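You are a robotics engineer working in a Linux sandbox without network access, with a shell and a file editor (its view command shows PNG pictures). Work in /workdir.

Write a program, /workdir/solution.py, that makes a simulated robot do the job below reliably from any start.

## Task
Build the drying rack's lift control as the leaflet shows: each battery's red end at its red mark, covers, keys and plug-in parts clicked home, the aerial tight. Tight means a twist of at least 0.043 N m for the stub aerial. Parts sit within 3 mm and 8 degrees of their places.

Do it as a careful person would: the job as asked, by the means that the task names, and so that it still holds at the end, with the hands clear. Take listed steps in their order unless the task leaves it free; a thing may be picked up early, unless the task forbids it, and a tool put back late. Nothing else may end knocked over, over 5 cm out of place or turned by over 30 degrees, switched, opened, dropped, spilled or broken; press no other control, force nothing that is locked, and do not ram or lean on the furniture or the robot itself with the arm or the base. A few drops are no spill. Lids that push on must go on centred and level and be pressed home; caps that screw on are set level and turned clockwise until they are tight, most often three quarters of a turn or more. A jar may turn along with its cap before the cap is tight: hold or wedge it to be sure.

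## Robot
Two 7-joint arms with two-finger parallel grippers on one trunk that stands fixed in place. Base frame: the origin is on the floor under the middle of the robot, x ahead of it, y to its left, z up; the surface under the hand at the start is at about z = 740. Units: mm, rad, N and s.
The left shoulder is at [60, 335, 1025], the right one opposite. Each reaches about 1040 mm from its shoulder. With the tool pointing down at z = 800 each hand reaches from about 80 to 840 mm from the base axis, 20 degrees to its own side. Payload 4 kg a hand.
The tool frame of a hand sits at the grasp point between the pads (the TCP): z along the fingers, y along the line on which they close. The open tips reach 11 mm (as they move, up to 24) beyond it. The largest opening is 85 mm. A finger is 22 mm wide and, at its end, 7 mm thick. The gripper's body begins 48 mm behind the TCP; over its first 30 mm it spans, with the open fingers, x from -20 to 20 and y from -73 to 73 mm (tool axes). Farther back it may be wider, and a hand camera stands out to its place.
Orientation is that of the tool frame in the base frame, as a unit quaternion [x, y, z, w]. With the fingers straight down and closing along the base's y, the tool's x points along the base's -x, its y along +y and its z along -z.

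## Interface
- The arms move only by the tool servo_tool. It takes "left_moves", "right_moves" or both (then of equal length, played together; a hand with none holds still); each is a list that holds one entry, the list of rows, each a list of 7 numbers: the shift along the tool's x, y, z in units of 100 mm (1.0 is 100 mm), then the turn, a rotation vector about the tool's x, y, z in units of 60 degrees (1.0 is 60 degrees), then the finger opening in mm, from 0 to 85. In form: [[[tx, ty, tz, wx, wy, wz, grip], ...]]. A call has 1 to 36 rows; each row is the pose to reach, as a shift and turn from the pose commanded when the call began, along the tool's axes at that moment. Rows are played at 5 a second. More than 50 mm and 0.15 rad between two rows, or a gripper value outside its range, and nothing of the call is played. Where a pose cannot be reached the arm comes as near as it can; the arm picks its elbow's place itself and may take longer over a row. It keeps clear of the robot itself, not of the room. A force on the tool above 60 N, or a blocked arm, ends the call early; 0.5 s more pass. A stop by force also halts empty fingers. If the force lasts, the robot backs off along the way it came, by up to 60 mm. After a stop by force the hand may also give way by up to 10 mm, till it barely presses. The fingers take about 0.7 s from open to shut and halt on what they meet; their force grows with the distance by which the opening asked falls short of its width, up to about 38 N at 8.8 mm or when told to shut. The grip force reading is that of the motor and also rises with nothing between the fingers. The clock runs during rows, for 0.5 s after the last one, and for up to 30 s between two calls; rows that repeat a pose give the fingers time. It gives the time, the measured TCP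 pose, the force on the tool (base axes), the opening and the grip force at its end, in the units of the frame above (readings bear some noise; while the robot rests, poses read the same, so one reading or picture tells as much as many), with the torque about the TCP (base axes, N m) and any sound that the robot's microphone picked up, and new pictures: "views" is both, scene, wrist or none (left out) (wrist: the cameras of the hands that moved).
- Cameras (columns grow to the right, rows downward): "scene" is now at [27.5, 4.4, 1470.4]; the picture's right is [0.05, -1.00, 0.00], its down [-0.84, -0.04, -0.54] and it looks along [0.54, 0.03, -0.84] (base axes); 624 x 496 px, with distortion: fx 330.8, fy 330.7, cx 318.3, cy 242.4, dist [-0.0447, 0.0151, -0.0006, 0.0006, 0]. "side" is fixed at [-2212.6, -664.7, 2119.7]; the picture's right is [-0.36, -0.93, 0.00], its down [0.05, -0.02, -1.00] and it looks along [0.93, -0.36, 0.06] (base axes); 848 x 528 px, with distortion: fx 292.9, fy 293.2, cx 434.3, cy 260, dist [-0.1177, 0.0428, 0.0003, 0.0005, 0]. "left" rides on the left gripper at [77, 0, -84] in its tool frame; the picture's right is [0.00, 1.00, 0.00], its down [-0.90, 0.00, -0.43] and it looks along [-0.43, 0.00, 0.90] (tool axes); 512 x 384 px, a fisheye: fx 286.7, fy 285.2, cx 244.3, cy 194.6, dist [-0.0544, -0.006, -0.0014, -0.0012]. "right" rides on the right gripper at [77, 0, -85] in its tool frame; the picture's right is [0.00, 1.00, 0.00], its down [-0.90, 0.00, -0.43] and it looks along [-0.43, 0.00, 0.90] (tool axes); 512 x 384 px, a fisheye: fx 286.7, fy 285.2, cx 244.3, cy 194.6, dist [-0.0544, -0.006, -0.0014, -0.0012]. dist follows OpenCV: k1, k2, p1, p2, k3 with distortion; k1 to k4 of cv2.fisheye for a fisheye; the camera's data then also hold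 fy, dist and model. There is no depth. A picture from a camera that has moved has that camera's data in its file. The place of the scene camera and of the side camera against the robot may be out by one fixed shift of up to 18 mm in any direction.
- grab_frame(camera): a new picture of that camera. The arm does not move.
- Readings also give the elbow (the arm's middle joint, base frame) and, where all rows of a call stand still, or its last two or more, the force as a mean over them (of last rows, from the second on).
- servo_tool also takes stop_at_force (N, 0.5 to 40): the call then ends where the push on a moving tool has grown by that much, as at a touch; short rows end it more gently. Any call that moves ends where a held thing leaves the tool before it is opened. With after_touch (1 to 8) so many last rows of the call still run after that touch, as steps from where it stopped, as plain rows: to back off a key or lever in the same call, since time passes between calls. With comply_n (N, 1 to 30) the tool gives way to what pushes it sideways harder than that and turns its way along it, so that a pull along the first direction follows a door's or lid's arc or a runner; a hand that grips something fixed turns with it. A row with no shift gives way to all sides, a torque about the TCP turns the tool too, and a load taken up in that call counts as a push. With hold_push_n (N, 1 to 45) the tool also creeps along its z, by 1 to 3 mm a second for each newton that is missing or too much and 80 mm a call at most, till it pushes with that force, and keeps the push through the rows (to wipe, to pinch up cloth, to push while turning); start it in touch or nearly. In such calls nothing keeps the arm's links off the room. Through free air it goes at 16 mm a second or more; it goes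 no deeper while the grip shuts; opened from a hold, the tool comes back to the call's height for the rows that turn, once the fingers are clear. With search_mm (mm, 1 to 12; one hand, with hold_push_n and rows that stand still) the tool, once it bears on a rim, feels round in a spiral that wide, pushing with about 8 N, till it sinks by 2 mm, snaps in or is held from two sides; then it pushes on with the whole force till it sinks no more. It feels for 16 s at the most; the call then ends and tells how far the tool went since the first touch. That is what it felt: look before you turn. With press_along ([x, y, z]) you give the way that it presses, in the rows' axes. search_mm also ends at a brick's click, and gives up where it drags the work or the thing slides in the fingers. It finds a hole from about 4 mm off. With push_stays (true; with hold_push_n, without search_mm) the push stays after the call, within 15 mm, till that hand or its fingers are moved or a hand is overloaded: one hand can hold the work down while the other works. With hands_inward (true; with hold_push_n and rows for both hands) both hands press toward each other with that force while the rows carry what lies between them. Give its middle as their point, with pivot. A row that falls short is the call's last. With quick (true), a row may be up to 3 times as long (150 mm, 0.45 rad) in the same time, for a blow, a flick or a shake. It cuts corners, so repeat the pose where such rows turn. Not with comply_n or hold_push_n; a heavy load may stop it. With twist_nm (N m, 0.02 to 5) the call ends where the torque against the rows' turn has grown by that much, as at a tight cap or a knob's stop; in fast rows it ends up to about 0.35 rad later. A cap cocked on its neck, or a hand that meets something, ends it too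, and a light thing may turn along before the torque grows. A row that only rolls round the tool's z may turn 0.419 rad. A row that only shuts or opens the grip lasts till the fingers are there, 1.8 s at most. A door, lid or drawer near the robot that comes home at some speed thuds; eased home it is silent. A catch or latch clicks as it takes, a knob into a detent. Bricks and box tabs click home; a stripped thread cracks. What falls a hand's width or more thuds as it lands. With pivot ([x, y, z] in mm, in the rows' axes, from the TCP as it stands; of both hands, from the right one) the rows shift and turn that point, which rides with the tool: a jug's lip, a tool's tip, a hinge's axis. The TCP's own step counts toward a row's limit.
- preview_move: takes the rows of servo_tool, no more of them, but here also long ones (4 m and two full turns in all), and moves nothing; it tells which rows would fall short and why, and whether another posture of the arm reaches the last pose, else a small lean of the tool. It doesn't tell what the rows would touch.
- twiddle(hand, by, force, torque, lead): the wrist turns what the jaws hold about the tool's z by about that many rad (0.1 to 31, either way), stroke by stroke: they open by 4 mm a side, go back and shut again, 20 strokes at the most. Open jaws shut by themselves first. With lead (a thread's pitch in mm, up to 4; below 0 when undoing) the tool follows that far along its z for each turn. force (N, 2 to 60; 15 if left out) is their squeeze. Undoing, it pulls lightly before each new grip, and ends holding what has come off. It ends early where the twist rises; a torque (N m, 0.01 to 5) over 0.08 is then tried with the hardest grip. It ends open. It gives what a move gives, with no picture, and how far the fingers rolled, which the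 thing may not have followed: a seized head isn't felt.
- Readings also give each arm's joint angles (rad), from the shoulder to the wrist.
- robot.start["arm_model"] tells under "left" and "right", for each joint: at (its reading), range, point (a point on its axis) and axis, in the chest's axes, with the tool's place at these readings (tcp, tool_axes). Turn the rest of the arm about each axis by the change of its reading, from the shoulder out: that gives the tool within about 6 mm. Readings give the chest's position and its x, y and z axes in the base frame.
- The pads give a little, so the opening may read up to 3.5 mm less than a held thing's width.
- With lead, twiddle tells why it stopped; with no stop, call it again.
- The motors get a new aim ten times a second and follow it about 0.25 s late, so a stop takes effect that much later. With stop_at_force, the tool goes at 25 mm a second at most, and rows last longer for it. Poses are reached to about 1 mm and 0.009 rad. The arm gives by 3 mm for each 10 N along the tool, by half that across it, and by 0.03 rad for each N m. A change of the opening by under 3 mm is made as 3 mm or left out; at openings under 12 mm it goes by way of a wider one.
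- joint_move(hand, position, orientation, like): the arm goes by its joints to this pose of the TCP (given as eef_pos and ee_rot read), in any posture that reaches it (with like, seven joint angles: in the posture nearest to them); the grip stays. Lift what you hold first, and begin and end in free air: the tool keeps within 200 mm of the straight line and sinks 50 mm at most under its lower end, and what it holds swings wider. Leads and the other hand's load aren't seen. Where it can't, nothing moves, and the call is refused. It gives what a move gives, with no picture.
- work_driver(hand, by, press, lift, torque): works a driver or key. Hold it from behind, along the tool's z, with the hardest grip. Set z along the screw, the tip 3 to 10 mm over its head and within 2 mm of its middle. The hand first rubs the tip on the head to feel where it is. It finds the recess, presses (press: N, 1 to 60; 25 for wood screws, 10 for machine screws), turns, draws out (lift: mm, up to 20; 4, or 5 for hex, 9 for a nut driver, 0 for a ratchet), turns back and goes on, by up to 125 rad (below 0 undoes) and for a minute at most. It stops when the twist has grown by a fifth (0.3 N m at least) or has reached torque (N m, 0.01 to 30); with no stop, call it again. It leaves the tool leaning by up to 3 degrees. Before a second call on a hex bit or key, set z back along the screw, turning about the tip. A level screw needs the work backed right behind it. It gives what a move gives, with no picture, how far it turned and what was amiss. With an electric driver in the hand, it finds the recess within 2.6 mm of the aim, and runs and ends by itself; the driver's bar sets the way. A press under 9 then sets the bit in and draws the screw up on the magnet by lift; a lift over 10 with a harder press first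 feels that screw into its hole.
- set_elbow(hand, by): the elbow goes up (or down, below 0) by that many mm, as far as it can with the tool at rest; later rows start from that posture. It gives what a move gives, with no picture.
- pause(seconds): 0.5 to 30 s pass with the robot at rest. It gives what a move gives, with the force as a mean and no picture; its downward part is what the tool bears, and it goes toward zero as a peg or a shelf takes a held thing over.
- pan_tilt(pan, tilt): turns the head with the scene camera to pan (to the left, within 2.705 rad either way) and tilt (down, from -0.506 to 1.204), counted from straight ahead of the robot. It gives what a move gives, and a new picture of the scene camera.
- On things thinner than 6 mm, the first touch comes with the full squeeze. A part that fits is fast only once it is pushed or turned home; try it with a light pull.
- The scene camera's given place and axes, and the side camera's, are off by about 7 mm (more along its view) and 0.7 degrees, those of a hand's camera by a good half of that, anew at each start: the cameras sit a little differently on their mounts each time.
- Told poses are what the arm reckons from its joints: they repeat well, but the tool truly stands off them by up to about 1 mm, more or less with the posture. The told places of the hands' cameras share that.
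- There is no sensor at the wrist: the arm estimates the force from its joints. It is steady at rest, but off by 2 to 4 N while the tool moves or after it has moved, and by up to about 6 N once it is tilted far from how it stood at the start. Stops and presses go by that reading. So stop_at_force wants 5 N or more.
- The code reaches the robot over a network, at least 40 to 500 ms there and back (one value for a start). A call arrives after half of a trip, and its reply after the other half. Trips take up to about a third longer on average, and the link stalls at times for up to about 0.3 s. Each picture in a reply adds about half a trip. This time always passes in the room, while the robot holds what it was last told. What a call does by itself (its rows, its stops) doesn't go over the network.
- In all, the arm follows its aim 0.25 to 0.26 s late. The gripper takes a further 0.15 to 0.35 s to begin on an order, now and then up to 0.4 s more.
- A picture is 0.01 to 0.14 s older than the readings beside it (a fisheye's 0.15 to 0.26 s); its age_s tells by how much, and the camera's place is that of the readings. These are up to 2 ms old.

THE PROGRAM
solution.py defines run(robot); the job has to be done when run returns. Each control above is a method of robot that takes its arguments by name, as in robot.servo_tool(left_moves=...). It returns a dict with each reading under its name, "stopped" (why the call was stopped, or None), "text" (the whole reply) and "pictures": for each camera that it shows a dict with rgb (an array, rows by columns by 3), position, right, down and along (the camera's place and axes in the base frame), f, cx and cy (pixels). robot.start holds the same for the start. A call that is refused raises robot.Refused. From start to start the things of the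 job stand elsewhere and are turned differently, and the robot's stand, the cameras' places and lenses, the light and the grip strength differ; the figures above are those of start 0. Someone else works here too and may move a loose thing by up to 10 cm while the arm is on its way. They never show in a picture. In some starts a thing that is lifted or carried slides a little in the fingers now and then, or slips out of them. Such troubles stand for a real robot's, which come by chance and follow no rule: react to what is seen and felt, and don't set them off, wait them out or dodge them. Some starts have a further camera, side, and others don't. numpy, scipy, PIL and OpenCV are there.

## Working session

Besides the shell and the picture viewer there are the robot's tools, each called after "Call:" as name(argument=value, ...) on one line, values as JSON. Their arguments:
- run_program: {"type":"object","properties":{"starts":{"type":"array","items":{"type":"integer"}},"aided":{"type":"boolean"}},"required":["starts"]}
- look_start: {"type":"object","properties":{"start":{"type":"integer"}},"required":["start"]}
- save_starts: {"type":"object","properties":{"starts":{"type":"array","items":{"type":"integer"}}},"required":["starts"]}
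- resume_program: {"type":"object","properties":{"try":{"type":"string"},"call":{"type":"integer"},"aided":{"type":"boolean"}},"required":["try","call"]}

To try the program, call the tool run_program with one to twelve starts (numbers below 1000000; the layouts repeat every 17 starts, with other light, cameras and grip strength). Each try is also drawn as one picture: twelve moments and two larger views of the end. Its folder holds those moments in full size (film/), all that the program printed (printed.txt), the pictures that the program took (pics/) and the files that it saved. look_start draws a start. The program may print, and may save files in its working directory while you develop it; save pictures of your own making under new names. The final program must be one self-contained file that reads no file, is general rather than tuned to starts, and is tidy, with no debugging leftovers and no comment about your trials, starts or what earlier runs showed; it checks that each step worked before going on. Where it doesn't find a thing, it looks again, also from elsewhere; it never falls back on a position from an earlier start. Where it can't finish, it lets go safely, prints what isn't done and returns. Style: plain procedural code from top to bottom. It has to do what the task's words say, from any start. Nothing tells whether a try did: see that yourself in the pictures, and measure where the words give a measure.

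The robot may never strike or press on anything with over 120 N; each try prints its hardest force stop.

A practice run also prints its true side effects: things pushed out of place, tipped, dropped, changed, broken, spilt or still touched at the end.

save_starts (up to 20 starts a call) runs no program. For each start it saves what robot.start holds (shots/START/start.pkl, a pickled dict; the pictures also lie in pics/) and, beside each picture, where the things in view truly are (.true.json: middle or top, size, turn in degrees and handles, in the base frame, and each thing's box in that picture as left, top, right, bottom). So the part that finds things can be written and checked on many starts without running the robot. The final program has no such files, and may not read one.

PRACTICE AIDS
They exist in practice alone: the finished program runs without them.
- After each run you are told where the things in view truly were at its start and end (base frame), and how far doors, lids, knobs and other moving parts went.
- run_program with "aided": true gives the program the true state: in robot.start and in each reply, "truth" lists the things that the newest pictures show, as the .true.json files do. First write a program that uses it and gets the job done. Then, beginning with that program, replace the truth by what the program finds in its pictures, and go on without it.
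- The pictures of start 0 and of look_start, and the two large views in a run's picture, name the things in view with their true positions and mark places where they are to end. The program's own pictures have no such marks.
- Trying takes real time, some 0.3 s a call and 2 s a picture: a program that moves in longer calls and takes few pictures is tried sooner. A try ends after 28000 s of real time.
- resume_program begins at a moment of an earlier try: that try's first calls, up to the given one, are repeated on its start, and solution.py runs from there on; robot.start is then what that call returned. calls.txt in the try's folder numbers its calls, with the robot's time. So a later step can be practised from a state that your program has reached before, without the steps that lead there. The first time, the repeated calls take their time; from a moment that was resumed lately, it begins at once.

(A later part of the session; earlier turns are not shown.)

Call:
run_program(starts=[38,39,41,42,44,45,46,47,48,49,50], aided=true)

```text
start 38: the program ran to its end; ended at 2144 s after 815 calls; force stops 0; side effects: none; picture: runs/036_start38/film.png
truly, at the start (base frame, mm): control back shell middle [616.0, 8.0, 748.0], turned -46.0 degrees; battery middle [523.0, 158.0, 751.0], turned -37.0 degrees; battery middle [550.0, 193.0, 751.0], turned -37.0 degrees; circuit board middle [418.0, 55.0, 760.0], turned -115.0 degrees; radio module middle [344.0, 109.0, 745.0], turned 22.0 degrees; buzzer middle [470.0, 198.0, 745.0], turned 57.0 degrees; control face plate middle [555.0, -97.0, 749.0], turned 119.0 degrees; battery cover middle [795.0, -163.0, 749.0], turned -156.0 degrees; dimmer wheel middle [694.0, -109.0, 747.0], turned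 -55.0 degrees; stub aerial middle [667.0, -180.0, 748.0], turned -80.0 degrees; green key cap middle [720.0, -218.0, 748.0], turned -113.0 degrees; red key cap middle [464.0, -22.0, 748.0], turned -122.0 degrees; blue key cap middle [503.0, -161.0, 748.0], turned 4.0 degrees; yellow key cap middle [667.0, -322.0, 748.0], turned 60.0 degrees; board rest middle [414.0, 74.0, 744.0], turned -45.0 degrees; battery rest middle [537.0, 175.0, 743.0], turned -37.0 degrees
truly, at the end (base frame, mm): control back shell middle [620.0, 8.0, 748.0], turned -52.0 degrees; control face plate middle [642.0, -20.0, 759.0], turned -52.0 degrees; battery cover middle [580.0, 59.0, 759.0], turned -52.0 degrees; dimmer wheel middle [681.0, -49.0, 776.0], turned 77.0 degrees; stub aerial middle [627.0, 19.0, 792.0], turned -39.0 degrees; green key cap middle [611.0, 1.0, 769.0], turned -142.0 degrees; red key cap middle [625.0, -17.0, 769.0], turned 128.0 degrees; blue key cap middle [640.0, -36.0, 769.0], turned -52.0 degrees; yellow key cap middle [655.0, -55.0, 769.0], turned 38.0 degrees; battery rest middle [537.0, 176.0, 743.0], turned -37.0 degrees; board rest middle [416.0, 73.0, 744.0], turned -45.0 degrees; large gear middle [767.0, -301.0, 744.0], turned -45.0 degrees
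Trying again, as the fingers missed the battery.
Trying again, as the fingers missed the board.
Trying again, as the yellow slipped out.
The lift control is built.
calls 815 clock 2143.4 cpu 152

start 39: the program ran to its end; ended at 1321 s after 533 calls; force stops 0; side effects: none; picture: runs/036_start39/film.png
truly, at the start (base frame, mm): control back shell middle [552.0, -4.0, 748.0], turned -31.0 degrees; battery middle [378.0, 130.0, 751.0], turned -41.0 degrees; battery middle [469.0, 122.0, 747.0], turned 118.0 degrees; circuit board middle [272.0, 48.0, 758.0], turned 46.0 degrees; radio module middle [385.0, 225.0, 745.0], turned -140.0 degrees; buzzer middle [423.0, -42.0, 745.0], turned -94.0 degrees; control face plate middle [451.0, -112.0, 749.0], turned -129.0 degrees; battery cover middle [681.0, -147.0, 749.0], turned 86.0 degrees; dimmer wheel middle [549.0, -115.0, 747.0], turned 45.0 degrees; stub aerial middle [561.0, -188.0, 748.0], turned -142.0 degrees; green key cap middle [533.0, -264.0, 748.0], turned 75.0 degrees; red key cap middle [382.0, -63.0, 748.0], turned -39.0 degrees; blue key cap middle [649.0, -229.0, 748.0], turned 147.0 degrees; yellow key cap middle [423.0, 16.0, 748.0], turned -30.0 degrees; control leaflet middle [636.0, 120.0, 887.0], turned -45.0 degrees; battery rest middle [393.0, 147.0, 743.0], turned -41.0 degrees
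truly, at the end (base frame, mm): control back shell middle [556.0, -5.0, 748.0], turned -34.0 degrees; battery middle [509.0, 42.0, 755.0], turned -34.0 degrees; battery middle [495.0, 21.0, 755.0], turned 147.0 degrees; circuit board middle [585.0, -25.0, 763.0], turned -34.0 degrees; radio module middle [585.0, -11.0, 758.0], turned -34.0 degrees; buzzer middle [609.0, -27.0, 758.0], turned -24.0 degrees; control face plate middle [585.0, -25.0, 759.0], turned -34.0 degrees; battery cover middle [502.0, 31.0, 759.0], turned -34.0 degrees; dimmer wheel middle [631.0, -41.0, 776.0], turned 61.0 degrees; stub aerial middle [559.0, 7.0, 792.0], turned 146.0 degrees; green key cap middle [549.0, -15.0, 769.0], turned -124.0 degrees; red key cap middle [569.0, -28.0, 769.0], turned 146.0 degrees; blue key cap middle [589.0, -42.0, 769.0], turned 56.0 degrees; yellow key cap middle [608.0, -55.0, 769.0], turned -34.0 degrees; battery rest middle [393.0, 147.0, 743.0], turned -41.0 degrees; board rest middle [343.0, 74.0, 744.0], turned -45.0 degrees
The lift control is built.
calls 533 clock 1320.5 cpu 79

start 41: the program ran to its end; ended at 1438 s after 559 calls; force stops 0; side effects: none; picture: runs/036_start41/film.png
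truly, at the start (base frame, mm): control back shell middle [584.0, 133.0, 748.0], turned 136.0 degrees; battery middle [412.0, 246.0, 747.0], turned -117.0 degrees; battery middle [490.0, 248.0, 751.0], turned -42.0 degrees; circuit board middle [388.0, 116.0, 759.0], turned 133.0 degrees; radio module middle [344.0, 47.0, 745.0], turned -111.0 degrees; buzzer middle [497.0, 36.0, 745.0], turned -63.0 degrees; control face plate middle [560.0, -37.0, 749.0], turned -57.0 degrees; battery cover middle [715.0, -45.0, 749.0], turned -142.0 degrees; dimmer wheel middle [420.0, 6.0, 747.0], turned -140.0 degrees; stub aerial middle [654.0, -177.0, 748.0], turned -110.0 degrees; green key cap middle [677.0, 10.0, 748.0], turned 168.0 degrees; red key cap middle [434.0, -45.0, 748.0], turned -73.0 degrees; blue key cap middle [620.0, -114.0, 748.0], turned -46.0 degrees; yellow key cap middle [695.0, -145.0, 748.0], turned -81.0 degrees; board rest middle [414.0, 145.0, 744.0], turned -45.0 degrees; battery rest middle [475.0, 231.0, 743.0], turned -42.0 degrees
truly, at the end (base frame, mm): control back shell middle [584.0, 133.0, 748.0], turned 135.0 degrees; battery middle [623.0, 78.0, 755.0], turned 135.0 degrees; battery middle [640.0, 95.0, 755.0], turned -45.0 degrees; circuit board middle [386.0, 116.0, 759.0], turned 135.0 degrees; radio module middle [344.0, 47.0, 745.0], turned -111.0 degrees; buzzer middle [497.0, 36.0, 745.0], turned -63.0 degrees; control face plate middle [560.0, -37.0, 749.0], turned -57.0 degrees; battery cover middle [715.0, -45.0, 749.0], turned -142.0 degrees; dimmer wheel middle [420.0, 6.0, 747.0], turned -140.0 degrees; stub aerial middle [654.0, -177.0, 748.0], turned -110.0 degrees; green key cap middle [677.0, 10.0, 748.0],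 turned 168.0 degrees; red key cap middle [434.0, -45.0, 748.0], turned -73.0 degrees; blue key cap middle [620.0, -114.0, 748.0], turned -46.0 degrees; yellow key cap middle [695.0, -145.0, 748.0], turned -81.0 degrees; battery rest middle [475.0, 231.0, 743.0], turned -42.0 degrees; board rest middle [413.0, 145.0, 744.0], turned -45.0 degrees
Trying again, as the fingers met something at the board.
Trying again, as the fingers met something at the board.
Trying again, as the fingers met something at the board.
Trying again, as the fingers met something at the board.
Trying again, as the fingers met something at the board.
Trying again, as the fingers met something at the board.
Trying again, as the fingers met something at the board.
Trying again, as the fingers met something at the board.
Stopped, as eight attempts have failed.  Not built in: board, buzzer, radio, cover, plate, aerial, wheel, green, yellow, red, blue.
calls 559 clock 1437.5 cpu 190

start 42: the program ran to its end; ended at 1617 s after 628 calls; force stops 0; side effects: none; picture: runs/036_start42/film.png
truly, at the start (base frame, mm): control back shell middle [633.0, 25.0, 748.0], turned -45.0 degrees; battery middle [473.0, 199.0, 750.0], turned 154.0 degrees; battery middle [567.0, 178.0, 749.0], turned 145.0 degrees; circuit board middle [435.0, 4.0, 759.0], turned 135.0 degrees; buzzer middle [657.0, 100.0, 745.0], turned 18.0 degrees; control face plate middle [565.0, -83.0, 749.0], turned 57.0 degrees; battery cover middle [759.0, -74.0, 749.0], turned 27.0 degrees; dimmer wheel middle [629.0, -249.0, 747.0], turned 52.0 degrees; stub aerial middle [829.0, -124.0, 748.0], turned 130.0 degrees; green key cap middle [730.0, -178.0, 748.0], turned -153.0 degrees; red key cap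 middle [638.0, -119.0, 748.0], turned 138.0 degrees; blue key cap middle [531.0, 5.0, 748.0], turned -17.0 degrees; yellow key cap middle [806.0, -174.0, 748.0], turned 107.0 degrees; board rest middle [449.0, 110.0, 744.0], turned -45.0 degrees; battery rest middle [518.0, 191.0, 743.0], turned -50.0 degrees; control leaflet middle [726.0, 165.0, 887.0], turned -46.0 degrees
truly, at the end (base frame, mm): control back shell middle [640.0, 29.0, 748.0], turned -45.0 degrees; circuit board middle [665.0, 5.0, 763.0], turned -45.0 degrees; control face plate middle [665.0, 5.0, 759.0], turned -45.0 degrees; battery cover middle [594.0, 75.0, 759.0], turned 135.0 degrees; dimmer wheel middle [708.0, -19.0, 776.0], turned -171.0 degrees; stub aerial middle [646.0, 42.0, 792.0], turned -148.0 degrees; green key cap middle [632.0, 22.0, 769.0], turned 135.0 degrees; red key cap middle [649.0, 5.0, 769.0], turned 45.0 degrees; blue key cap middle [666.0, -12.0, 769.0], turned 45.0 degrees; yellow key cap middle [683.0, -29.0, 769.0], turned -135.0 degrees; battery rest middle [519.0, 192.0, 743.0], turned -49.0 degrees; board rest middle [449.0, 110.0, 744.0], turned -45.0 degrees; control leaflet middle [726.0, 165.0, 887.0], turned -46.0 degrees
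Trying again, as the radio is not to be seen.
Trying again, as the green slipped out.
The lift control is built.
calls 628 clock 1616.5 cpu 115

start 44: the program ran to its end; ended at 2451 s after 1077 calls; force stops 0; side effects: none; picture: runs/036_start44/film.png
truly, at the start (base frame, mm): control back shell middle [627.0, 145.0, 748.0], turned -43.0 degrees; battery middle [459.0, 279.0, 750.0], turned -52.0 degrees; battery middle [463.0, 344.0, 747.0], turned 172.0 degrees; circuit board middle [411.0, 196.0, 761.0], turned 134.0 degrees; radio module middle [374.0, 135.0, 745.0], turned -88.0 degrees; buzzer middle [546.0, 246.0, 745.0], turned -121.0 degrees; control face plate middle [532.0, -4.0, 749.0], turned -40.0 degrees; battery cover middle [714.0, 5.0, 749.0], turned 67.0 degrees; dimmer wheel middle [707.0, -134.0, 747.0], turned -152.0 degrees; stub aerial middle [616.0, -118.0, 748.0], turned -153.0 degrees; green key cap middle [609.0, 52.0, 748.0], turned 160.0 degrees; red key cap middle [807.0, -14.0, 748.0], turned 74.0 degrees; blue key cap middle [670.0, -193.0, 748.0], turned -59.0 degrees; yellow key cap middle [526.0, 109.0, 748.0], turned 88.0 degrees; battery rest middle [495.0, 270.0, 743.0], turned -48.0 degrees; control leaflet middle [710.0, 243.0, 887.0], turned -44.0 degrees
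truly, at the end (base frame, mm): control back shell middle [629.0, 143.0, 748.0], turned -48.0 degrees; circuit board middle [653.0, 116.0, 763.0], turned -48.0 degrees; control face plate middle [653.0, 117.0, 759.0], turned -48.0 degrees; battery cover middle [586.0, 191.0, 759.0], turned 132.0 degrees; dimmer wheel middle [694.0, 90.0, 776.0], turned -71.0 degrees; stub aerial middle [636.0, 154.0, 792.0], turned 119.0 degrees; green key cap middle [620.0, 135.0, 769.0], turned 132.0 degrees; red key cap middle [636.0, 118.0, 769.0], turned -138.0 degrees; blue key cap middle [652.0, 100.0, 769.0], turned -48.0 degrees; yellow key cap middle [668.0, 82.0, 769.0], turned 42.0 degrees; board rest middle [414.0, 216.0, 744.0], turned -45.0 degrees; battery rest middle [495.0, 270.0, 743.0], turned -48.0 degrees; control leaflet middle [710.0, 243.0, 887.0], turned -44.0 degrees
Trying again, as the battery is not where it was.
Trying again, as the radio slipped out.
Trying again, as the green is not where it was.
Trying again, as the blue is not where it was.
Trying again, as the blue is not where it was.
Trying again, as the blue is not where it was.
Trying again, as the blue is not where it was.
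The lift control is built.
calls 1077 clock 2451.1 cpu 209

start 45: the program ran to its end; ended at 2340 s after 1033 calls; force stops 0; side effects: none; picture: runs/036_start45/film.png
truly, at the start (base frame, mm): control back shell middle [547.0, -41.0, 748.0], turned -51.0 degrees; battery middle [390.0, 141.0, 747.0], turned -139.0 degrees; battery middle [485.0, 218.0, 747.0], turned 39.0 degrees; circuit board middle [328.0, 37.0, 759.0], turned 57.0 degrees; radio module middle [366.0, -59.0, 745.0], turned -119.0 degrees; buzzer middle [567.0, -189.0, 745.0], turned 33.0 degrees; control face plate middle [457.0, -103.0, 749.0], turned 141.0 degrees; battery cover middle [687.0, -204.0, 749.0], turned 131.0 degrees; dimmer wheel middle [610.0, -333.0, 747.0], turned -106.0 degrees; stub aerial middle [586.0, -240.0, 748.0], turned 118.0 degrees; green key cap middle [374.0, -130.0, 748.0], turned -158.0 degrees; red key cap middle [650.0, -130.0, 748.0], turned -51.0 degrees; blue key cap middle [611.0, -168.0, 748.0], turned -109.0 degrees; yellow key cap middle [673.0, -56.0, 748.0], turned 56.0 degrees; control leaflet middle [678.0, 70.0, 887.0], turned -45.0 degrees; battery rest middle [444.0, 118.0, 743.0], turned -45.0 degrees
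truly, at the end (base frame, mm): control back shell middle [558.0, 19.0, 748.0], turned -52.0 degrees; circuit board middle [580.0, -8.0, 763.0], turned -52.0 degrees; control face plate middle [579.0, -8.0, 759.0], turned -51.0 degrees; battery cover middle [517.0, 70.0, 759.0], turned 129.0 degrees; dimmer wheel middle [618.0, -37.0, 776.0], turned 14.0 degrees; stub aerial middle [565.0, 31.0, 792.0], turned -1.0 degrees; green key cap middle [548.0, 13.0, 769.0], turned -52.0 degrees; red key cap middle [563.0, -6.0, 769.0], turned 129.0 degrees; blue key cap middle [578.0, -25.0, 769.0], turned 129.0 degrees; yellow key cap middle [593.0, -44.0, 769.0], turned 38.0 degrees; battery rest middle [444.0, 118.0, 743.0], turned -45.0 degrees; board rest middle [383.0, 30.0, 744.0], turned -37.0 degrees; large gear middle [732.0, -336.0, 744.0], turned -45.0 degrees; guide roller middle [757.0, -438.0, 753.0], turned -45.0 degrees
Trying again, as the shell is not where it was.
Trying again, as the battery slipped out.
Trying again, as the fingers missed the battery.
Trying again, as the fingers missed the battery.
Trying again, as the fingers met something at the board.
The lift control is built.
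calls 1033 clock 2340.0 cpu 202

start 46: the program ran to its end; ended at 1235 s after 513 calls; force stops 2, the hardest at 60 N; side effects: none; picture: runs/036_start46/film.png
truly, at the start (base frame, mm): control back shell middle [672.0, 44.0, 748.0], turned -39.0 degrees; battery middle [530.0, 245.0, 747.0], turned -130.0 degrees; battery middle [641.0, 202.0, 747.0], turned 110.0 degrees; circuit board middle [428.0, 102.0, 760.0], turned 91.0 degrees; radio module middle [712.0, 113.0, 745.0], turned -140.0 degrees; buzzer middle [559.0, 295.0, 745.0], turned 160.0 degrees; control face plate middle [538.0, 7.0, 749.0], turned 180.0 degrees; battery cover middle [782.0, -87.0, 749.0], turned -35.0 degrees; dimmer wheel middle [739.0, -191.0, 747.0], turned 19.0 degrees; stub aerial middle [696.0, -131.0, 748.0], turned 148.0 degrees; green key cap middle [618.0, -71.0, 748.0], turned -146.0 degrees; red key cap middle [671.0, -180.0, 748.0], turned -104.0 degrees; blue key cap middle [741.0, -267.0, 748.0], turned 85.0 degrees; yellow key cap middle [656.0, -96.0, 748.0], turned -58.0 degrees; board rest middle [451.0, 138.0, 744.0], turned -45.0 degrees; battery rest middle [573.0, 187.0, 743.0], turned -47.0 degrees
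truly, at the end (base frame, mm): control back shell middle [673.0, 43.0, 748.0], turned -39.0 degrees; battery middle [630.0, 94.0, 755.0], turned -39.0 degrees; battery middle [617.0, 256.0, 747.0], turned 135.0 degrees; circuit board middle [428.0, 102.0, 760.0], turned 91.0 degrees; radio module middle [712.0, 113.0, 745.0], turned -140.0 degrees; buzzer middle [531.0, 223.0, 745.0], turned 156.0 degrees; control face plate middle [538.0, 7.0, 749.0], turned 180.0 degrees; battery cover middle [782.0, -87.0, 749.0], turned -35.0 degrees; dimmer wheel middle [739.0, -191.0, 747.0], turned 19.0 degrees; stub aerial middle [696.0, -131.0, 748.0], turned 148.0 degrees; green key cap middle [618.0, -71.0, 748.0], turned -146.0 degrees; red key cap middle [671.0, -180.0, 748.0], turned -104.0 degrees; blue key cap middle [741.0, -267.0, 748.0], turned 85.0 degrees; yellow key cap middle [656.0, -96.0, 748.0], turned -58.0 degrees; board rest middle [451.0, 138.0, 744.0], turned -45.0 degrees; battery rest middle [573.0, 187.0, 743.0], turned -47.0 degrees
Trying again, as the fingers missed the battery.
Trying again, as the fingers missed the battery.
Trying again, as the fingers missed the battery.
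Trying again, as the fingers missed the battery.
Trying again, as the fingers missed the battery.
Trying again, as the fingers missed the battery.
Trying again, as the fingers missed the battery.
Trying again, as the fingers missed the battery.
Stopped, as eight attempts have failed.  Not built in: battery, board, buzzer, radio, cover, plate, aerial, wheel, green, yellow, red, blue.
calls 513 clock 1234.9 cpu 171

start 47: the program ran to its end; ended at 1607 s after 651 calls; force stops 0; side effects: none; picture: runs/036_start47/film.png
truly, at the start (base frame, mm): control back shell middle [562.0, 95.0, 748.0], turned -45.0 degrees; battery middle [382.0, 262.0, 747.0], turned -19.0 degrees; battery middle [490.0, 228.0, 747.0], turned -31.0 degrees; circuit board middle [374.0, 67.0, 758.0], turned -60.0 degrees; radio module middle [324.0, 119.0, 745.0], turned -47.0 degrees; buzzer middle [544.0, 211.0, 745.0], turned -136.0 degrees; control face plate middle [510.0, -55.0, 749.0], turned -50.0 degrees; battery cover middle [683.0, -11.0, 749.0], turned -134.0 degrees; dimmer wheel middle [630.0, -51.0, 747.0], turned -33.0 degrees; stub aerial middle [640.0, -124.0, 748.0], turned -148.0 degrees; green key cap middle [706.0, -252.0, 748.0], turned 29.0 degrees; red key cap middle [645.0, -258.0, 748.0], turned -141.0 degrees; blue key cap middle [850.0, -33.0, 748.0], turned -131.0 degrees; yellow key cap middle [544.0, 24.0, 748.0], turned -138.0 degrees; control leaflet middle [678.0, 211.0, 887.0], turned -45.0 degrees; battery rest middle [444.0, 260.0, 743.0], turned -44.0 degrees
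truly, at the end (base frame, mm): control back shell middle [573.0, 99.0, 748.0], turned -48.0 degrees; circuit board middle [597.0, 72.0, 763.0], turned -48.0 degrees; control face plate middle [596.0, 73.0, 759.0], turned -48.0 degrees; battery cover middle [529.0, 147.0, 759.0], turned 132.0 degrees; dimmer wheel middle [637.0, 46.0, 776.0], turned -47.0 degrees; green key cap middle [564.0, 91.0, 769.0], turned 132.0 degrees; red key cap middle [580.0, 73.0, 769.0], turned 42.0 degrees; yellow key cap middle [612.0, 38.0, 769.0], turned 42.0 degrees; battery rest middle [444.0, 260.0, 743.0], turned -44.0 degrees; board rest middle [378.0, 180.0, 744.0], turned -45.0 degrees; control leaflet middle [678.0, 211.0, 887.0], turned -45.0 degrees
The lift control is built.
calls 651 clock 1606.7 cpu 80

start 48: the program ran to its end; ended at 1896 s after 703 calls; force stops 0; side effects: none; picture: runs/036_start48/film.png
truly, at the start (base frame, mm): control back shell middle [562.0, 25.0, 748.0], turned -45.0 degrees; battery middle [383.0, 210.0, 747.0], turned 61.0 degrees; battery middle [471.0, 210.0, 750.0], turned 140.0 degrees; circuit board middle [371.0, 72.0, 762.0], turned -64.0 degrees; radio module middle [349.0, 51.0, 745.0], turned 8.0 degrees; buzzer middle [337.0, 7.0, 745.0], turned -52.0 degrees; control face plate middle [507.0, -78.0, 749.0], turned 90.0 degrees; battery cover middle [728.0, -74.0, 749.0], turned -73.0 degrees; dimmer wheel middle [644.0, -156.0, 747.0], turned 95.0 degrees; stub aerial middle [596.0, -195.0, 748.0], turned -142.0 degrees; green key cap middle [667.0, -194.0, 748.0], turned -45.0 degrees; red key cap middle [367.0, -26.0, 748.0], turned 129.0 degrees; blue key cap middle [442.0, 145.0,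 748.0], turned -93.0 degrees; yellow key cap middle [650.0, 39.0, 748.0], turned 81.0 degrees; board rest middle [378.0, 110.0, 744.0], turned -45.0 degrees; battery rest middle [468.0, 248.0, 743.0], turned -55.0 degrees
truly, at the end (base frame, mm): control back shell middle [568.0, 27.0, 748.0], turned -44.0 degrees; circuit board middle [593.0, 3.0, 763.0], turned -44.0 degrees; control face plate middle [593.0, 3.0, 759.0], turned -44.0 degrees; battery cover middle [521.0, 72.0, 759.0], turned -44.0 degrees; dimmer wheel middle [635.0, -21.0, 776.0], turned -3.0 degrees; stub aerial middle [573.0, 40.0, 792.0], turned -36.0 degrees; green key cap middle [559.0, 20.0, 769.0], turned -134.0 degrees; red key cap middle [576.0, 3.0, 769.0], turned 46.0 degrees; blue key cap middle [594.0, -14.0, 769.0], turned -44.0 degrees; yellow key cap middle [611.0, -31.0, 769.0], turned 136.0 degrees; battery rest middle [468.0, 248.0, 743.0], turned -55.0 degrees; board rest middle [378.0, 109.0, 744.0], turned -44.0 degrees; large gear middle [732.0, -265.0, 744.0], turned -45.0 degrees; control leaflet middle [708.0, 119.0, 887.0], turned -44.0 degrees
Trying again, as the radio is not to be seen.
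The lift control is built.
calls 703 clock 1896.0 cpu 99

start 49: the program ran to its end; ended at 1760 s after 795 calls; force stops 0; side effects: none; picture: runs/036_start49/film.png
truly, at the start (base frame, mm): control back shell middle [662.0, 51.0, 748.0], turned 144.0 degrees; battery middle [476.0, 198.0, 751.0], turned -43.0 degrees; battery middle [561.0, 308.0, 747.0], turned -60.0 degrees; circuit board middle [422.0, 108.0, 761.0], turned 140.0 degrees; radio module middle [379.0, 57.0, 745.0], turned 167.0 degrees; buzzer middle [547.0, 148.0, 745.0], turned -160.0 degrees; control face plate middle [564.0, -114.0, 749.0], turned -45.0 degrees; battery cover middle [754.0, -101.0, 749.0], turned -45.0 degrees; dimmer wheel middle [764.0, -180.0, 747.0], turned 139.0 degrees; stub aerial middle [645.0, -53.0, 748.0], turned 108.0 degrees; green key cap middle [691.0, -198.0, 748.0], turned -180.0 degrees; red key cap middle [711.0, -290.0, 748.0], turned -173.0 degrees; blue key cap middle [589.0, -22.0, 748.0], turned -105.0 degrees; yellow key cap middle [705.0, -135.0, 748.0], turned -132.0 degrees; battery rest middle [491.0, 214.0, 743.0], turned -43.0 degrees; board rest middle [445.0, 111.0, 744.0], turned -50.0 degrees
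truly, at the end (base frame, mm): control back shell middle [662.0, 49.0, 748.0], turned 144.0 degrees; battery middle [561.0, 308.0, 747.0], turned -60.0 degrees; circuit board middle [422.0, 108.0, 761.0], turned 140.0 degrees; radio module middle [379.0, 57.0, 745.0], turned 167.0 degrees; buzzer middle [547.0, 148.0, 745.0], turned -160.0 degrees; control face plate middle [564.0, -114.0, 749.0], turned -45.0 degrees; battery cover middle [754.0, -101.0, 749.0], turned -45.0 degrees; blue key cap middle [589.0, -22.0, 748.0], turned -105.0 degrees; battery rest middle [491.0, 214.0, 743.0], turned -43.0 degrees; board rest middle [445.0, 111.0, 744.0], turned -50.0 degrees
Trying again, as there is no room for the hands.
Trying again, as there is no room for the hands.
Trying again, as there is no room for the hands.
Trying again, as there is no room for the hands.
Trying again, as there is no room for the hands.
Trying again, as there is no room for the hands.
Trying again, as there is no room for the hands.
Trying again, as there is no room for the hands.
Trying again, as there is no room for the hands.
Trying again, as there is no room for the hands.
Trying again, as there is no room for the hands.
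Trying again, as there is no room for the hands.
Trying again, as there is no room for the hands.
Trying again, as there is no room for the hands.
Stopped, as eight attempts have failed.  Not built in: battery, board, buzzer, radio, cover, plate, aerial, wheel, green, yellow, red, blue.
calls 795 clock 1759.9 cpu 287

start 50: the program ran to its end; ended at 1586 s after 666 calls; force stops 0; side effects: none; picture: runs/036_start50/film.png
truly, at the start (base frame, mm): control back shell middle [584.0, 54.0, 748.0], turned -47.0 degrees; battery middle [504.0, 172.0, 747.0], turned 41.0 degrees; battery middle [479.0, 258.0, 751.0], turned -50.0 degrees; circuit board middle [379.0, 74.0, 753.0], turned 76.0 degrees; radio module middle [546.0, 208.0, 745.0], turned -63.0 degrees; buzzer middle [315.0, 146.0, 745.0], turned 10.0 degrees; control face plate middle [516.0, -59.0, 749.0], turned -42.0 degrees; battery cover middle [763.0, -70.0, 749.0], turned -34.0 degrees; dimmer wheel middle [733.0, -323.0, 747.0], turned -8.0 degrees; stub aerial middle [681.0, -37.0, 748.0], turned -173.0 degrees; green key cap middle [633.0, -165.0, 748.0], turned 130.0 degrees; red key cap middle [611.0, 119.0, 748.0], turned -139.0 degrees; blue key cap middle [575.0, -34.0, 748.0], turned 127.0 degrees; yellow key cap middle [575.0, -145.0, 748.0], turned -95.0 degrees; control leaflet middle [717.0, 171.0, 887.0], turned -46.0 degrees; battery rest middle [462.0, 243.0, 743.0], turned -50.0 degrees
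truly, at the end (base frame, mm): control back shell middle [588.0, 54.0, 748.0], turned -49.0 degrees; circuit board middle [612.0, 28.0, 763.0], turned -49.0 degrees; control face plate middle [611.0, 28.0, 759.0], turned -49.0 degrees; battery cover middle [545.0, 103.0, 759.0], turned -49.0 degrees; dimmer wheel middle [653.0, 1.0, 776.0], turned 15.0 degrees; stub aerial middle [595.0, 66.0, 792.0], turned 73.0 degrees; green key cap middle [580.0, 47.0, 769.0], turned 41.0 degrees; red key cap middle [595.0, 29.0, 769.0], turned -138.0 degrees; blue key cap middle [611.0, 11.0, 769.0], turned -49.0 degrees; yellow key cap middle [627.0, -7.0, 769.0], turned 41.0 degrees; battery rest middle [462.0, 243.0, 743.0], turned -50.0 degrees; board rest middle [414.0, 145.0, 744.0], turned -45.0 degrees; control leaflet middle [717.0, 171.0, 887.0], turned -46.0 degrees
Trying again, as the board slipped out.
The lift control is built.
calls 666 clock 1585.8 cpu 123
```

```bash
cd /workdir; f=runs/036_start41/log.txt; sed -n '/STEP board/,$p' $f | grep -v '  locate\|  slide\|  lag\|travel' | grep -B12 -m3 TROUBLE | cut -c1-220
```

```text
  #141 servo l 3  [376.9, 97.5, 838.4] F [0.7, 0.7, 1.5] g 84.8 el [174, 197, 1408] q [ 0.9  0.4  0.4  2.2 -0.6  0.4 -1.6]
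  #142 grab_frame {'camera': 'left'}
  inspect board 0.48 shift [-0.06 -0.1  -0.17] turn [-0.14  0.02  0.09] z 6.8 ERR [ 0.1  0.9 -0.2] tilt 15
board left False 29.4 [390.14 118.79 760.98] lean 1 call 142
  #143 servo l 11  [383.1, 107.3, 837.7] F [0.8, 0.5, 0.2] g 54.8 el [203, 216, 1404] q [ 0.7  0.4  0.2  2.1 -0.2  0.5 -0.9]
  #144 servo l 10  [389.8, 118.3, 838.3] F [-1.5, 0.6, 1.4] g 54.8 el [242, 247, 1395] q [ 0.5  0.5 -0.2  2.   0.1  0.7  0. ]
  #145 servo l 7  [389.7, 118.8, 805.8] F [-0.6, 1.3, 1.6] g 54.8 el [267, 235, 1379] q [ 0.5  0.6 -0.2  2.   0.2  0.6  0.1]
  #146 grab_frame {'camera': 'left'}
  relocate board 0.48 shift [0.11 0.11 0.01] turn [-0.    0.   -0.02] z 6.8 ERR [ 0.2  1.  -0.2] tilt 15
  #147 servo l 2  [389.9, 118.6, 783.2] F [-0.6, 1.7, 1.4] g 54.8 el [282, 225, 1367] q [ 0.5  0.6 -0.1  2.   0.2  0.5  0.1]
  #148 servo l 7 {'stop_at_force': 12} [391.2, 118.5, 763.5] F [-0.7, 2.3, 9.2] g 55.1 el [294, 214, 1355] q [ 0.5  0.7 -0.1  2.   0.2  0.5  0.1]
  #149 servo l 1  [390.4, 118.4, 764.0] F [0.4, 1.1, 2.5] g 55.1 el [293, 215, 1355] q [ 0.5  0.7 -0.1  2.   0.2  0.5  0.1]
TROUBLE the fingers met something at the board
--
  #201 grab_frame {'camera': 'right'}
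  inspect board 0.49 shift [-0.06 -0.29 -0.28] turn [-0.26  0.66 -0.08] z 7.0 ERR [ 0.6 -0.1 -0.1] tilt 15
board left False 28.8 [389.58 118.8  761.26] lean 1 call 201
  #202 servo r 25  [340.2, -319.9, 870.3] F [1.0, 1.2, -1.7] g 85.1 el [161, -225, 1419] q [ 0.9  0.3  1.1  2.3 -0.5  0.7  0.5]
  #203 servo l 8  [373.1, 185.2, 870.1] F [-1.3, 2.1, 1.1] g 54.8 el [201, 287, 1419] q [ 0.3  0.4 -0.1  2.1  0.1  0.7  0. ]
  #204 servo l 8  [389.5, 118.8, 805.8] F [0.5, 0.7, 1.8] g 54.8 el [268, 236, 1378] q [ 0.4  0.6 -0.2  2.   0.2  0.6  0.1]
  #205 servo l 1  [389.7, 118.8, 806.2] F [0.5, 0.6, 1.7] g 54.8 el [267, 236, 1379] q [ 0.4  0.6 -0.2  2.   0.2  0.6  0.1]
  #206 grab_frame {'camera': 'left'}
  relocate board 0.47 shift [ 0.2  -0.02 -0.01] turn [-0.   -0.    0.02] z 7.0 ERR [ 0.8 -0.1 -0.1] tilt 15
  #207 servo l 2  [390.1, 119.0, 782.6] F [-0.8, 1.6, 3.7] g 54.8 el [285, 226, 1365] q [ 0.5  0.6 -0.2  2.   0.2  0.5  0.1]
  #208 servo l 7 {'stop_at_force': 12} [390.0, 118.8, 763.8] F [-2.0, 1.6, 9.2] g 55.1 el [295, 217, 1355] q [ 0.5  0.7 -0.1  2.   0.2  0.5  0.1]
  #209 servo l 1  [390.1, 118.8, 764.2] F [-1.5, 1.0, 3.2] g 55.1 el [296, 219, 1355] q [ 0.5  0.7 -0.1  2.   0.2  0.5  0.1]
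TROUBLE the fingers met something at the board
--
  #257 grab_frame {'camera': 'right'}
  inspect board 0.48 shift [-0.04 -0.24 -0.47] turn [-0.27  0.46  0.06] z 6.4 ERR [-0.2  0.5 -0.6] tilt 15
board left False 29.4 [388.83 118.42 760.62] lean 0 call 257
  #258 set_e r  {'hand': 'right', 'by': 100} [354.0, 84.2, 827.0] F [0.3, 1.0, -0.9] g 85.1 el [103, -71, 1354] q [1.4 0.7 0.4 1.8 0.3 0.5 0.1] right hand out of reach, approached as far as the arm can: row 1
  #259 servo r 24  [340.2, -319.6, 871.8] F [0.9, -0.8, -2.3] g 85.1 el [154, -282, 1432] q [ 0.5  0.2  0.6  2.3 -0.2  0.7  0.2]
  #260 servo l 9  [378.7, 162.3, 869.6] F [0.2, 1.5, 0.7] g 54.8 el [205, 270, 1415] q [ 0.4  0.4 -0.1  2.   0.   0.7  0.1]
  #261 servo l 8  [388.5, 118.6, 806.2] F [-0.1, 1.5, 3.5] g 54.8 el [261, 228, 1380] q [ 0.5  0.6 -0.1  2.   0.1  0.6  0.1]
  #262 grab_frame {'camera': 'left'}
  relocate board 0.49 shift [-0.29  0.49  0.01] turn [-0.   -0.    0.01] z 6.4 ERR [-0.4  1.  -0.6] tilt 15
  #263 servo l 2  [389.0, 118.9, 782.3] F [-0.1, -0.2, 1.6] g 54.8 el [278, 219, 1367] q [ 0.5  0.6 -0.1  2.   0.1  0.5  0.1]
  #264 servo l 7 {'stop_at_force': 12} [388.8, 118.6, 763.7] F [-2.9, 1.9, 8.7] g 55.1 el [288, 208, 1356] q [ 0.5  0.7 -0.1  2.   0.1  0.4  0.1]
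  #265 servo l 1  [388.6, 118.5, 764.1] F [-1.9, 0.1, 2.7] g 54.8 el [289, 209, 1357] q [ 0.5  0.7 -0.1  2.   0.1  0.5  0.1]
TROUBLE the fingers met something at the board
```

```bash
cd /workdir; f=runs/036_start46/log.txt; grep -v '  locate\|  slide\|  lag\|travel' $f | grep -B13 -m2 TROUBLE | cut -c1-220; echo; grep -v '^  #\|  locate\|  slide\|  lag\|travel' $f | cut -c1-170; grep -i 'force' $f | grep -v stop_at | cut -c1-300
```

```text
  #94 servo l 1  [630.9, 173.1, 816.3] F [-0.3, 0.0, 0.0] g 85.2 el [341, 219, 1317] q [ 0.4  0.8  0.3  1.5 -0.5  0.8 -1.4]
  #95 grab_frame {'camera': 'left'}
  inspect battery 0.41 shift [-0.37 -0.59 -0.02] turn [0.   0.   0.13] z 7.0 ERR [-0.8  0.  -0. ] tilt 163
battery left True 22.4 [627.83 197.65 766.89] lean 20 call 95
  #96 servo l 9  [628.5, 186.8, 816.7] F [-0.8, -1.2, -0.8] g 62.0 el [323, 209, 1331] q [ 0.5  0.8  0.3  1.6 -0.2  0.6 -1. ]
  #97 servo l 10  [627.6, 197.4, 810.9] F [1.1, 0.0, -1.5] g 62.0 el [312, 187, 1330] q [ 0.5  0.8  0.3  1.7  0.   0.5 -0.7]
  #98 grab_frame {'camera': 'left'}
  relocate battery 0.61 shift [ 0.58  0.09 -0.  ] turn [0.   0.   0.37] z 7.0 ERR [-0.2  0.1 -0. ] tilt 163
  #99 servo l 2  [628.3, 196.9, 788.3] F [-1.0, -1.4, -1.8] g 62.0 el [324, 184, 1318] q [ 0.5  0.8  0.3  1.7  0.   0.4 -0.7]
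  #100 servo l 7 {'stop_at_force': 12} [627.9, 197.9, 766.2] F [0.2, -1.8, 0.4] g 62.0 el [335, 178, 1305] q [ 0.5  0.8  0.3  1.7  0.   0.4 -0.7]
  #101 servo l 6  [628.3, 198.2, 766.7] F [-0.2, 0.0, -1.2] g 0.0 el [335, 179, 1305] q [ 0.5  0.8  0.3  1.7  0.   0.4 -0.7]
  #102 servo l 4  [628.3, 198.2, 766.7] F [-0.1, 0.2, -1.1] g 62.0 el [335, 179, 1305] q [ 0.5  0.8  0.3  1.7  0.   0.4 -0.7]
  #103 servo l 6  [628.7, 197.8, 812.2] F [-0.3, -0.4, -1.5] g 62.0 el [313, 189, 1330] q [ 0.5  0.8  0.3  1.7  0.   0.5 -0.7]
TROUBLE the fingers missed the battery
--
  inspect battery 0.41 shift [-0.25  0.13  0.03] turn [0.   0.   0.63] z 7.0 ERR [-0.1  0.5 -0. ] tilt 60
battery left False 31.8 [649.53 199.08 766.91] lean 27 call 150
  #151 servo r 34  [339.5, -319.5, 869.2] F [0.4, -0.5, 0.8] g 85.2 el [157, -327, 1434] q [ 0.1  0.2  0.1  2.3 -0.   0.6  0. ]
  #152 servo l 10  [517.0, 250.0, 870.1] F [-1.1, 1.4, -1.5] g 62.0 el [243, 240, 1393] q [ 0.5  0.5  0.2  1.9  0.2  0.7 -0.9]
  #153 servo l 11  [649.1, 198.5, 812.0] F [1.0, 0.7, 0.0] g 62.0 el [313, 134, 1298] q [ 0.7  0.9  0.4  1.5  0.2  0.6 -1.3]
  #154 servo l 1  [649.3, 198.4, 812.4] F [1.0, 0.6, -0.1] g 62.0 el [313, 134, 1298] q [ 0.7  0.9  0.4  1.5  0.2  0.6 -1.3]
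  #155 grab_frame {'camera': 'left'}
  relocate battery 0.57 shift [ 0.16 -0.21  0.  ] turn [-0.  0.  2.] z 7.0 ERR [ 0.1  0.3 -0. ] tilt 60
  #156 servo l 2  [650.2, 199.2, 788.3] F [0.2, 0.6, 0.2] g 62.0 el [322, 122, 1280] q [ 0.7  0.9  0.4  1.5  0.2  0.6 -1.4]
  #157 servo l 7 {'stop_at_force': 12} [649.8, 198.4, 766.9] F [-0.8, 0.7, -0.4] g 62.0 el [329, 116, 1267] q [ 0.7  1.   0.4  1.5  0.2  0.6 -1.4]
  #158 servo l 6  [650.9, 195.5, 772.1] F [2.3, 0.3, -1.2] g 0.0 el [328, 116, 1269] q [ 0.7  0.9  0.4  1.5  0.2  0.6 -1.4] stopped in row 3 (left hand): the held thing left the tool; the commanded pose is now the measur
  #159 servo l 4  [650.9, 195.4, 772.3] F [2.2, 0.5, -1.7] g 62.4 el [328, 116, 1269] q [ 0.7  0.9  0.4  1.5  0.2  0.6 -1.4]
  #160 servo l 6  [651.2, 195.2, 817.2] F [0.7, 0.1, -1.2] g 62.4 el [312, 129, 1295] q [ 0.7  0.9  0.4  1.5  0.2  0.7 -1.3]
TROUBLE the fingers missed the battery

table left 739.4691428134092
STEP battery 54
  inspect battery 0.57 shift [ 0.27 -0.84 -0.01] turn [ 0.   -0.   -0.19] z 6.9 ERR [ 0.8  1.  -0.1] tilt 0
battery left True 2.5 [530.81 245.96 768.92] lean 0 call 64
  relocate battery 0.68 shift [ 0.35 -0.35 -0.  ] turn [-0.    0.   -0.81] z 6.9 ERR [ 1.2  0.6 -0.1] tilt 0
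  hold battery 0.59 shift [-0.1  -0.02  0.  ] turn [-0.01  0.46  0.01] z 6.9 ERR [ 0.4  0.6 -0.1] tilt 1
  hold battery 0.60 shift [ 0.06 -0.34  0.37] turn [ 0.01  0.3  -0.41] z 45.5 ERR [-1.3  1.  -0.5] tilt 1
  relocate shell 0.60 shift [-0.18 -0.29 -0.05] turn [-0.   -0.    0.01] z -0.1 ERR [0.  0.3 0.4] tilt 0
  engage battery [0. 0.] [0.02 0.46 4.71] 0
  press battery [ 0.22  0.16 -0.19] 0
  follow shell 0.62 shift [ 0.29 -0.56 -0.05] turn [-0.   -0.   -0.03] z -0.1 ERR [-0.7  0.8  0.4] tilt 0
  thumb battery 25 [ 0.39 -0.57 -0.38] 0
STEP battery 87
  inspect battery 0.41 shift [-0.37 -0.59 -0.02] turn [0.   0.   0.13] z 7.0 ERR [-0.8  0.  -0. ] tilt 163
battery left True 22.4 [627.83 197.65 766.89] lean 20 call 95
  relocate battery 0.61 shift [ 0.58  0.09 -0.  ] turn [0.   0.   0.37] z 7.0 ERR [-0.2  0.1 -0. ] tilt 163
TROUBLE the fingers missed the battery
  inspect battery 0.41 shift [-0.25  0.13  0.03] turn [0.   0.   0.63] z 7.0 ERR [-0.1  0.5 -0. ] tilt 60
battery left False 31.8 [649.53 199.08 766.91] lean 27 call 150
  relocate battery 0.57 shift [ 0.16 -0.21  0.  ] turn [-0.  0.  2.] z 7.0 ERR [ 0.1  0.3 -0. ] tilt 60
TROUBLE the fingers missed the battery
  inspect battery 0.48 shift [-0.07  0.11 -0.  ] turn [0.   0.   0.86] z 6.9 ERR [ 0.6  1.  -0.1] tilt 68
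battery left True 31.7 [646.48 208.54 766.89] lean 20 call 207
  relocate battery 0.25 shift [ 0.11 -1.02 -0.  ] turn [-0.   -0.    0.96] z 6.9 ERR [ 0.7 -0.1 -0.1] tilt 68
TROUBLE the fingers missed the battery
  inspect battery 0.51 shift [-0.17 -0.08  0.02] turn [0.   0.   0.31] z 7.0 ERR [ 0.5  0.5 -0. ] tilt 68
battery left True 31.8 [630.33 225.18 766.89] lean 20 call 266
  relocate battery 0.70 shift [ 0.12 -0.62 -0.  ] turn [0.   0.   0.05] z 6.9 ERR [ 0.7 -0.1 -0.1] tilt 68
TROUBLE the fingers missed the battery
  inspect battery 0.51 shift [-0.17 -0.29 -0.  ] turn [-0.   -0.    0.14] z 7.0 ERR [ 0.2  0.6 -0. ] tilt 68
battery left True 31.4 [641.   214.26 766.89] lean 20 call 322
  relocate battery 0.27 shift [ 0.93 -0.34  0.  ] turn [-0.   -0.    0.53] z 7.0 ERR [ 1.1  0.3 -0. ] tilt 68
TROUBLE the fingers missed the battery
  inspect battery 0.54 shift [-0.04 -0.02  0.01] turn [0.   0.   0.17] z 6.9 ERR [ 0.3  0.6 -0.1] tilt 45
battery left True 30.7 [626.2  228.1  766.89] lean 20 call 377
  relocate battery 0.58 shift [ 0.15  0.07 -0.  ] turn [ 0.    0.   -1.26] z 6.9 ERR [ 0.4  0.7 -0.1] tilt 45
TROUBLE the fingers missed the battery
  inspect battery 0.48 shift [-0.08 -0.38 -0.  ] turn [ 0.   0.  -0.4] z 6.9 ERR [ 0.5  0.3 -0.1] tilt 45
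battery left True 30.6 [619.27 236.02 766.89] lean 20 call 436
  relocate battery 0.77 shift [-0.11 -0.54 -0.  ] turn [0.   0.   0.25] z 6.9 ERR [ 0.4 -0.2 -0.1] tilt 45
TROUBLE the fingers missed the battery
  inspect battery 0.44 shift [-0.31 -0.29 -0.  ] turn [-0.    0.   -0.03] z 6.9 ERR [-0.2 -0.3 -0.1] tilt 68
battery left True 29.2 [608.6  246.37 766.89] lean 20 call 499
  relocate battery 0.37 shift [1.37 0.13 0.  ] turn [0.   0.   0.51] z 6.9 ERR [ 1.2 -0.2 -0.1] tilt 68
TROUBLE the fingers missed the battery
calls 513 clock 1234.9 cpu 171
  #331 servo l 6  [643.1, 210.5, 774.6] F [1.8, 3.1, 0.6] g 0.0 el [386, 266, 1283] q [ 0.2  0.9 -0.3  1.5  0.8  0.8  1.4] stopped in row 2 (left hand): the force on the tool passed its limit at 60 N (the readings are from after the stop); the commanded pose is now the mea
  #443 servo l 6  [621.4, 230.6, 774.7] F [-0.8, 0.8, -0.4] g 0.0 el [335, 167, 1298] q [ 0.6  0.9  0.3  1.6  0.1  0.6 -1.2] stopped in row 3 (left hand): the force on the tool passed its limit at 60 N (the readings are from after the stop); the commanded pose is now the mea
```

```bash
cd /workdir; f=runs/036_start49/log.txt; grep -v '^  #\|  slide\|  lag\|travel' $f | cut -c1-170 | grep -v 'locate [a-z]* 0.[0-9][0-9] \[.*\]$' | head -50; grep 'locate' $f | head -24
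```

```text
table right 739.4691428134092
STEP battery 51
  inspect battery 0.50 shift [0.38 1.17 0.  ] turn [ 0.    0.   -0.82] z 6.9 ERR [-0.3  1.2 -0.1] tilt 0
TROUBLE there is no room for the hands
  inspect battery 0.47 shift [ 0.77  0.7  -0.  ] turn [ 0.    0.   -1.18] z 6.9 ERR [-0.2  1.5 -0.1] tilt 0
TROUBLE there is no room for the hands
  inspect battery 0.49 shift [-0.    1.01  0.02] turn [ 0.   0.  -0.8] z 6.9 ERR [-0.6  1.4 -0.1] tilt 0
TROUBLE there is no room for the hands
  inspect battery 0.47 shift [ 0.46  0.3  -0.  ] turn [ 0.    0.   -1.05] z 6.9 ERR [-0.6  1.3 -0.1] tilt 0
TROUBLE there is no room for the hands
  inspect battery 0.46 shift [ 0.73  0.28 -0.02] turn [-0.   -0.   -0.55] z 6.9 ERR [-0.6  1.1 -0.1] tilt 0
TROUBLE there is no room for the hands
  inspect battery 0.54 shift [-0.75 -1.42  3.15] turn [ 2.89 -7.05  0.88] z 5.7 ERR [-0.7  1.  -1.3] tilt 0
TROUBLE there is no room for the hands
  inspect battery 0.52 shift [ 0.01 -0.07  3.57] turn [-7.8   7.18 -0.16] z 10.6 ERR [-1.4  0.4 -0.4] tilt 0
battery left True 10.6 [471.43 201.41 773.57] lean 10 call 369
  relocate battery 0.52 shift [-0.16 -0.06  0.  ] turn [-0.   -0.   -0.52] z 10.6 ERR [-1.6  0.4 -0.4] tilt 0
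  hold battery 0.55 shift [-0.2  -0.38 -0.03] turn [-0.02  0.65 -0.01] z 10.5 ERR [-1.3  1.1 -0.5] tilt 1
  hold battery 0.71 shift [-0.2   0.06  0.22] turn [-0.02  0.71  0.06] z 45.4 ERR [-1.6  0.9 -0.6] tilt 11
  relocate shell 0.28 shift [-0.34  0.55 -0.  ] turn [0.   0.   0.14] z -0.1 ERR [-1.1 -0.6  0.4] tilt 0
  engage battery [0. 0.] [ 0.56  0.24 -0.33] 0
  press battery [ 0.16 -0.36 -0.73] 0
  follow shell 0.27 shift [ 0.31 -1.38 -0.01] turn [0.   0.   0.22] z -0.1 ERR [-0.8  0.   0.4] tilt 0
  thumb battery 25 [-0.2   0.37  0.49] 0
STEP battery 394
  inspect battery 0.50 shift [-0.1   0.65 -1.72] turn [ 0.08  0.65 -0.4 ] z 5.2 ERR [-0.4  1.1 -1.8] tilt 0
TROUBLE there is no room for the hands
  inspect battery 0.55 shift [ 0.39  0.06 -1.47] turn [-7.7  12.17 -0.12] z 5.5 ERR [-0.5  1.1 -1.5] tilt 0
TROUBLE there is no room for the hands
  inspect battery 0.50 shift [ 0.02  0.52 -0.02] turn [ 0.    0.   -0.39] z 6.9 ERR [-0.7  1.1 -0.1] tilt 0
TROUBLE there is no room for the hands
  inspect battery 0.55 shift [ 0.5   0.17 -1.58] turn [-1.36  1.55  0.33] z 5.4 ERR [-0.4  1.2 -1.6] tilt 0
TROUBLE there is no room for the hands
  inspect battery 0.55 shift [ 0.29  0.57 -1.46] turn [-0.27 -0.27 -0.24] z 5.5 ERR [-0.4  1.2 -1.5] tilt 0
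TROUBLE there is no room for the hands
  inspect battery 0.47 shift [ 0.05  0.68 -0.01] turn [-0.   -0.   -0.49] z 6.9 ERR [-0.5  1.2 -0.1] tilt 0
TROUBLE there is no room for the hands
  inspect battery 0.56 shift [ 0.07  0.83 -1.54] turn [-3.78  4.25 -0.44] z 5.4 ERR [-0.6  1.2 -1.6] tilt 0
TROUBLE there is no room for the hands
  inspect battery 0.49 shift [ 0.48  0.52 -0.03] turn [-0.   -0.   -0.47] z 6.9 ERR [-0.5  1.3 -0.1] tilt 0
TROUBLE there is no room for the hands
calls 795 clock 1759.9 cpu 287
  locate shell 0.48 [661.17  49.7  740.25  -0.     0.01 143.56]
  locate plate 0.51 [ 562.26 -114.81  740.1    -0.      0.01  -45.37]
  locate cover 0.79 [ 753.48 -102.38  740.08    0.     -0.    -44.8 ]
  locate shell 0.58 [661.08  49.86 740.03   0.     0.01 143.65]
  locate plate 0.61 [ 563.15 -114.4   740.1    -0.      0.    -45.31]
  locate cover 0.80 [ 753.46 -101.8   739.97    0.     -0.    -44.83]
  locate board 0.42 [421.95 107.02 748.59  -0.37  -0.63 140.4 ]
  locate battery 0.55 [560.32 308.02 746.93  46.64  80.96 -46.64]
  locate battery 0.49 [474.44 197.53 750.38  37.79  80.64 -28.75]
  locate aerial 0.36 [633.88 -74.67 751.6  -54.42  87.52  46.48]
  locate wheel 0.65 [ 762.86 -180.5   740.01    0.      0.    -24.96]
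  locate green 0.64 [ 679.93 -199.34  747.9    -0.82   90.      0.82]
  locate yellow 0.67 [ 697.56 -143.45  747.91  -37.58   84.19   37.58]
  locate red 0.64 [ 699.61 -292.16  747.89   -5.4    89.88    5.4 ]
  locate blue 0.69 [586.17 -32.58 747.92 -58.17  75.7   58.17]
  locate radio 0.42 [378.36  56.64 740.02   0.    -0.   -13.84]
  locate buzzer 0.41 [546.17 147.3  740.     0.     0.   -45.63]
  locate shell 0.58 [661.21  49.52 739.93   0.01  -0.   143.66]
  locate plate 0.50 [ 562.93 -114.58  740.06   -0.     -0.01  -45.35]
  locate cover 0.85 [ 753.36 -101.85  739.99    0.      0.    -44.55]
  locate board 0.36 [421.75 107.35 748.82   0.22  -0.02 140.23]
  locate battery 0.60 [559.98 308.76 746.94  46.48  81.03 -46.48]
  locate battery 0.51 [474.44 198.2  750.23  20.87  89.54 -47.02]
  locate aerial 0.30 [633.92 -74.72 751.6  -54.51  87.48  46.55]
```

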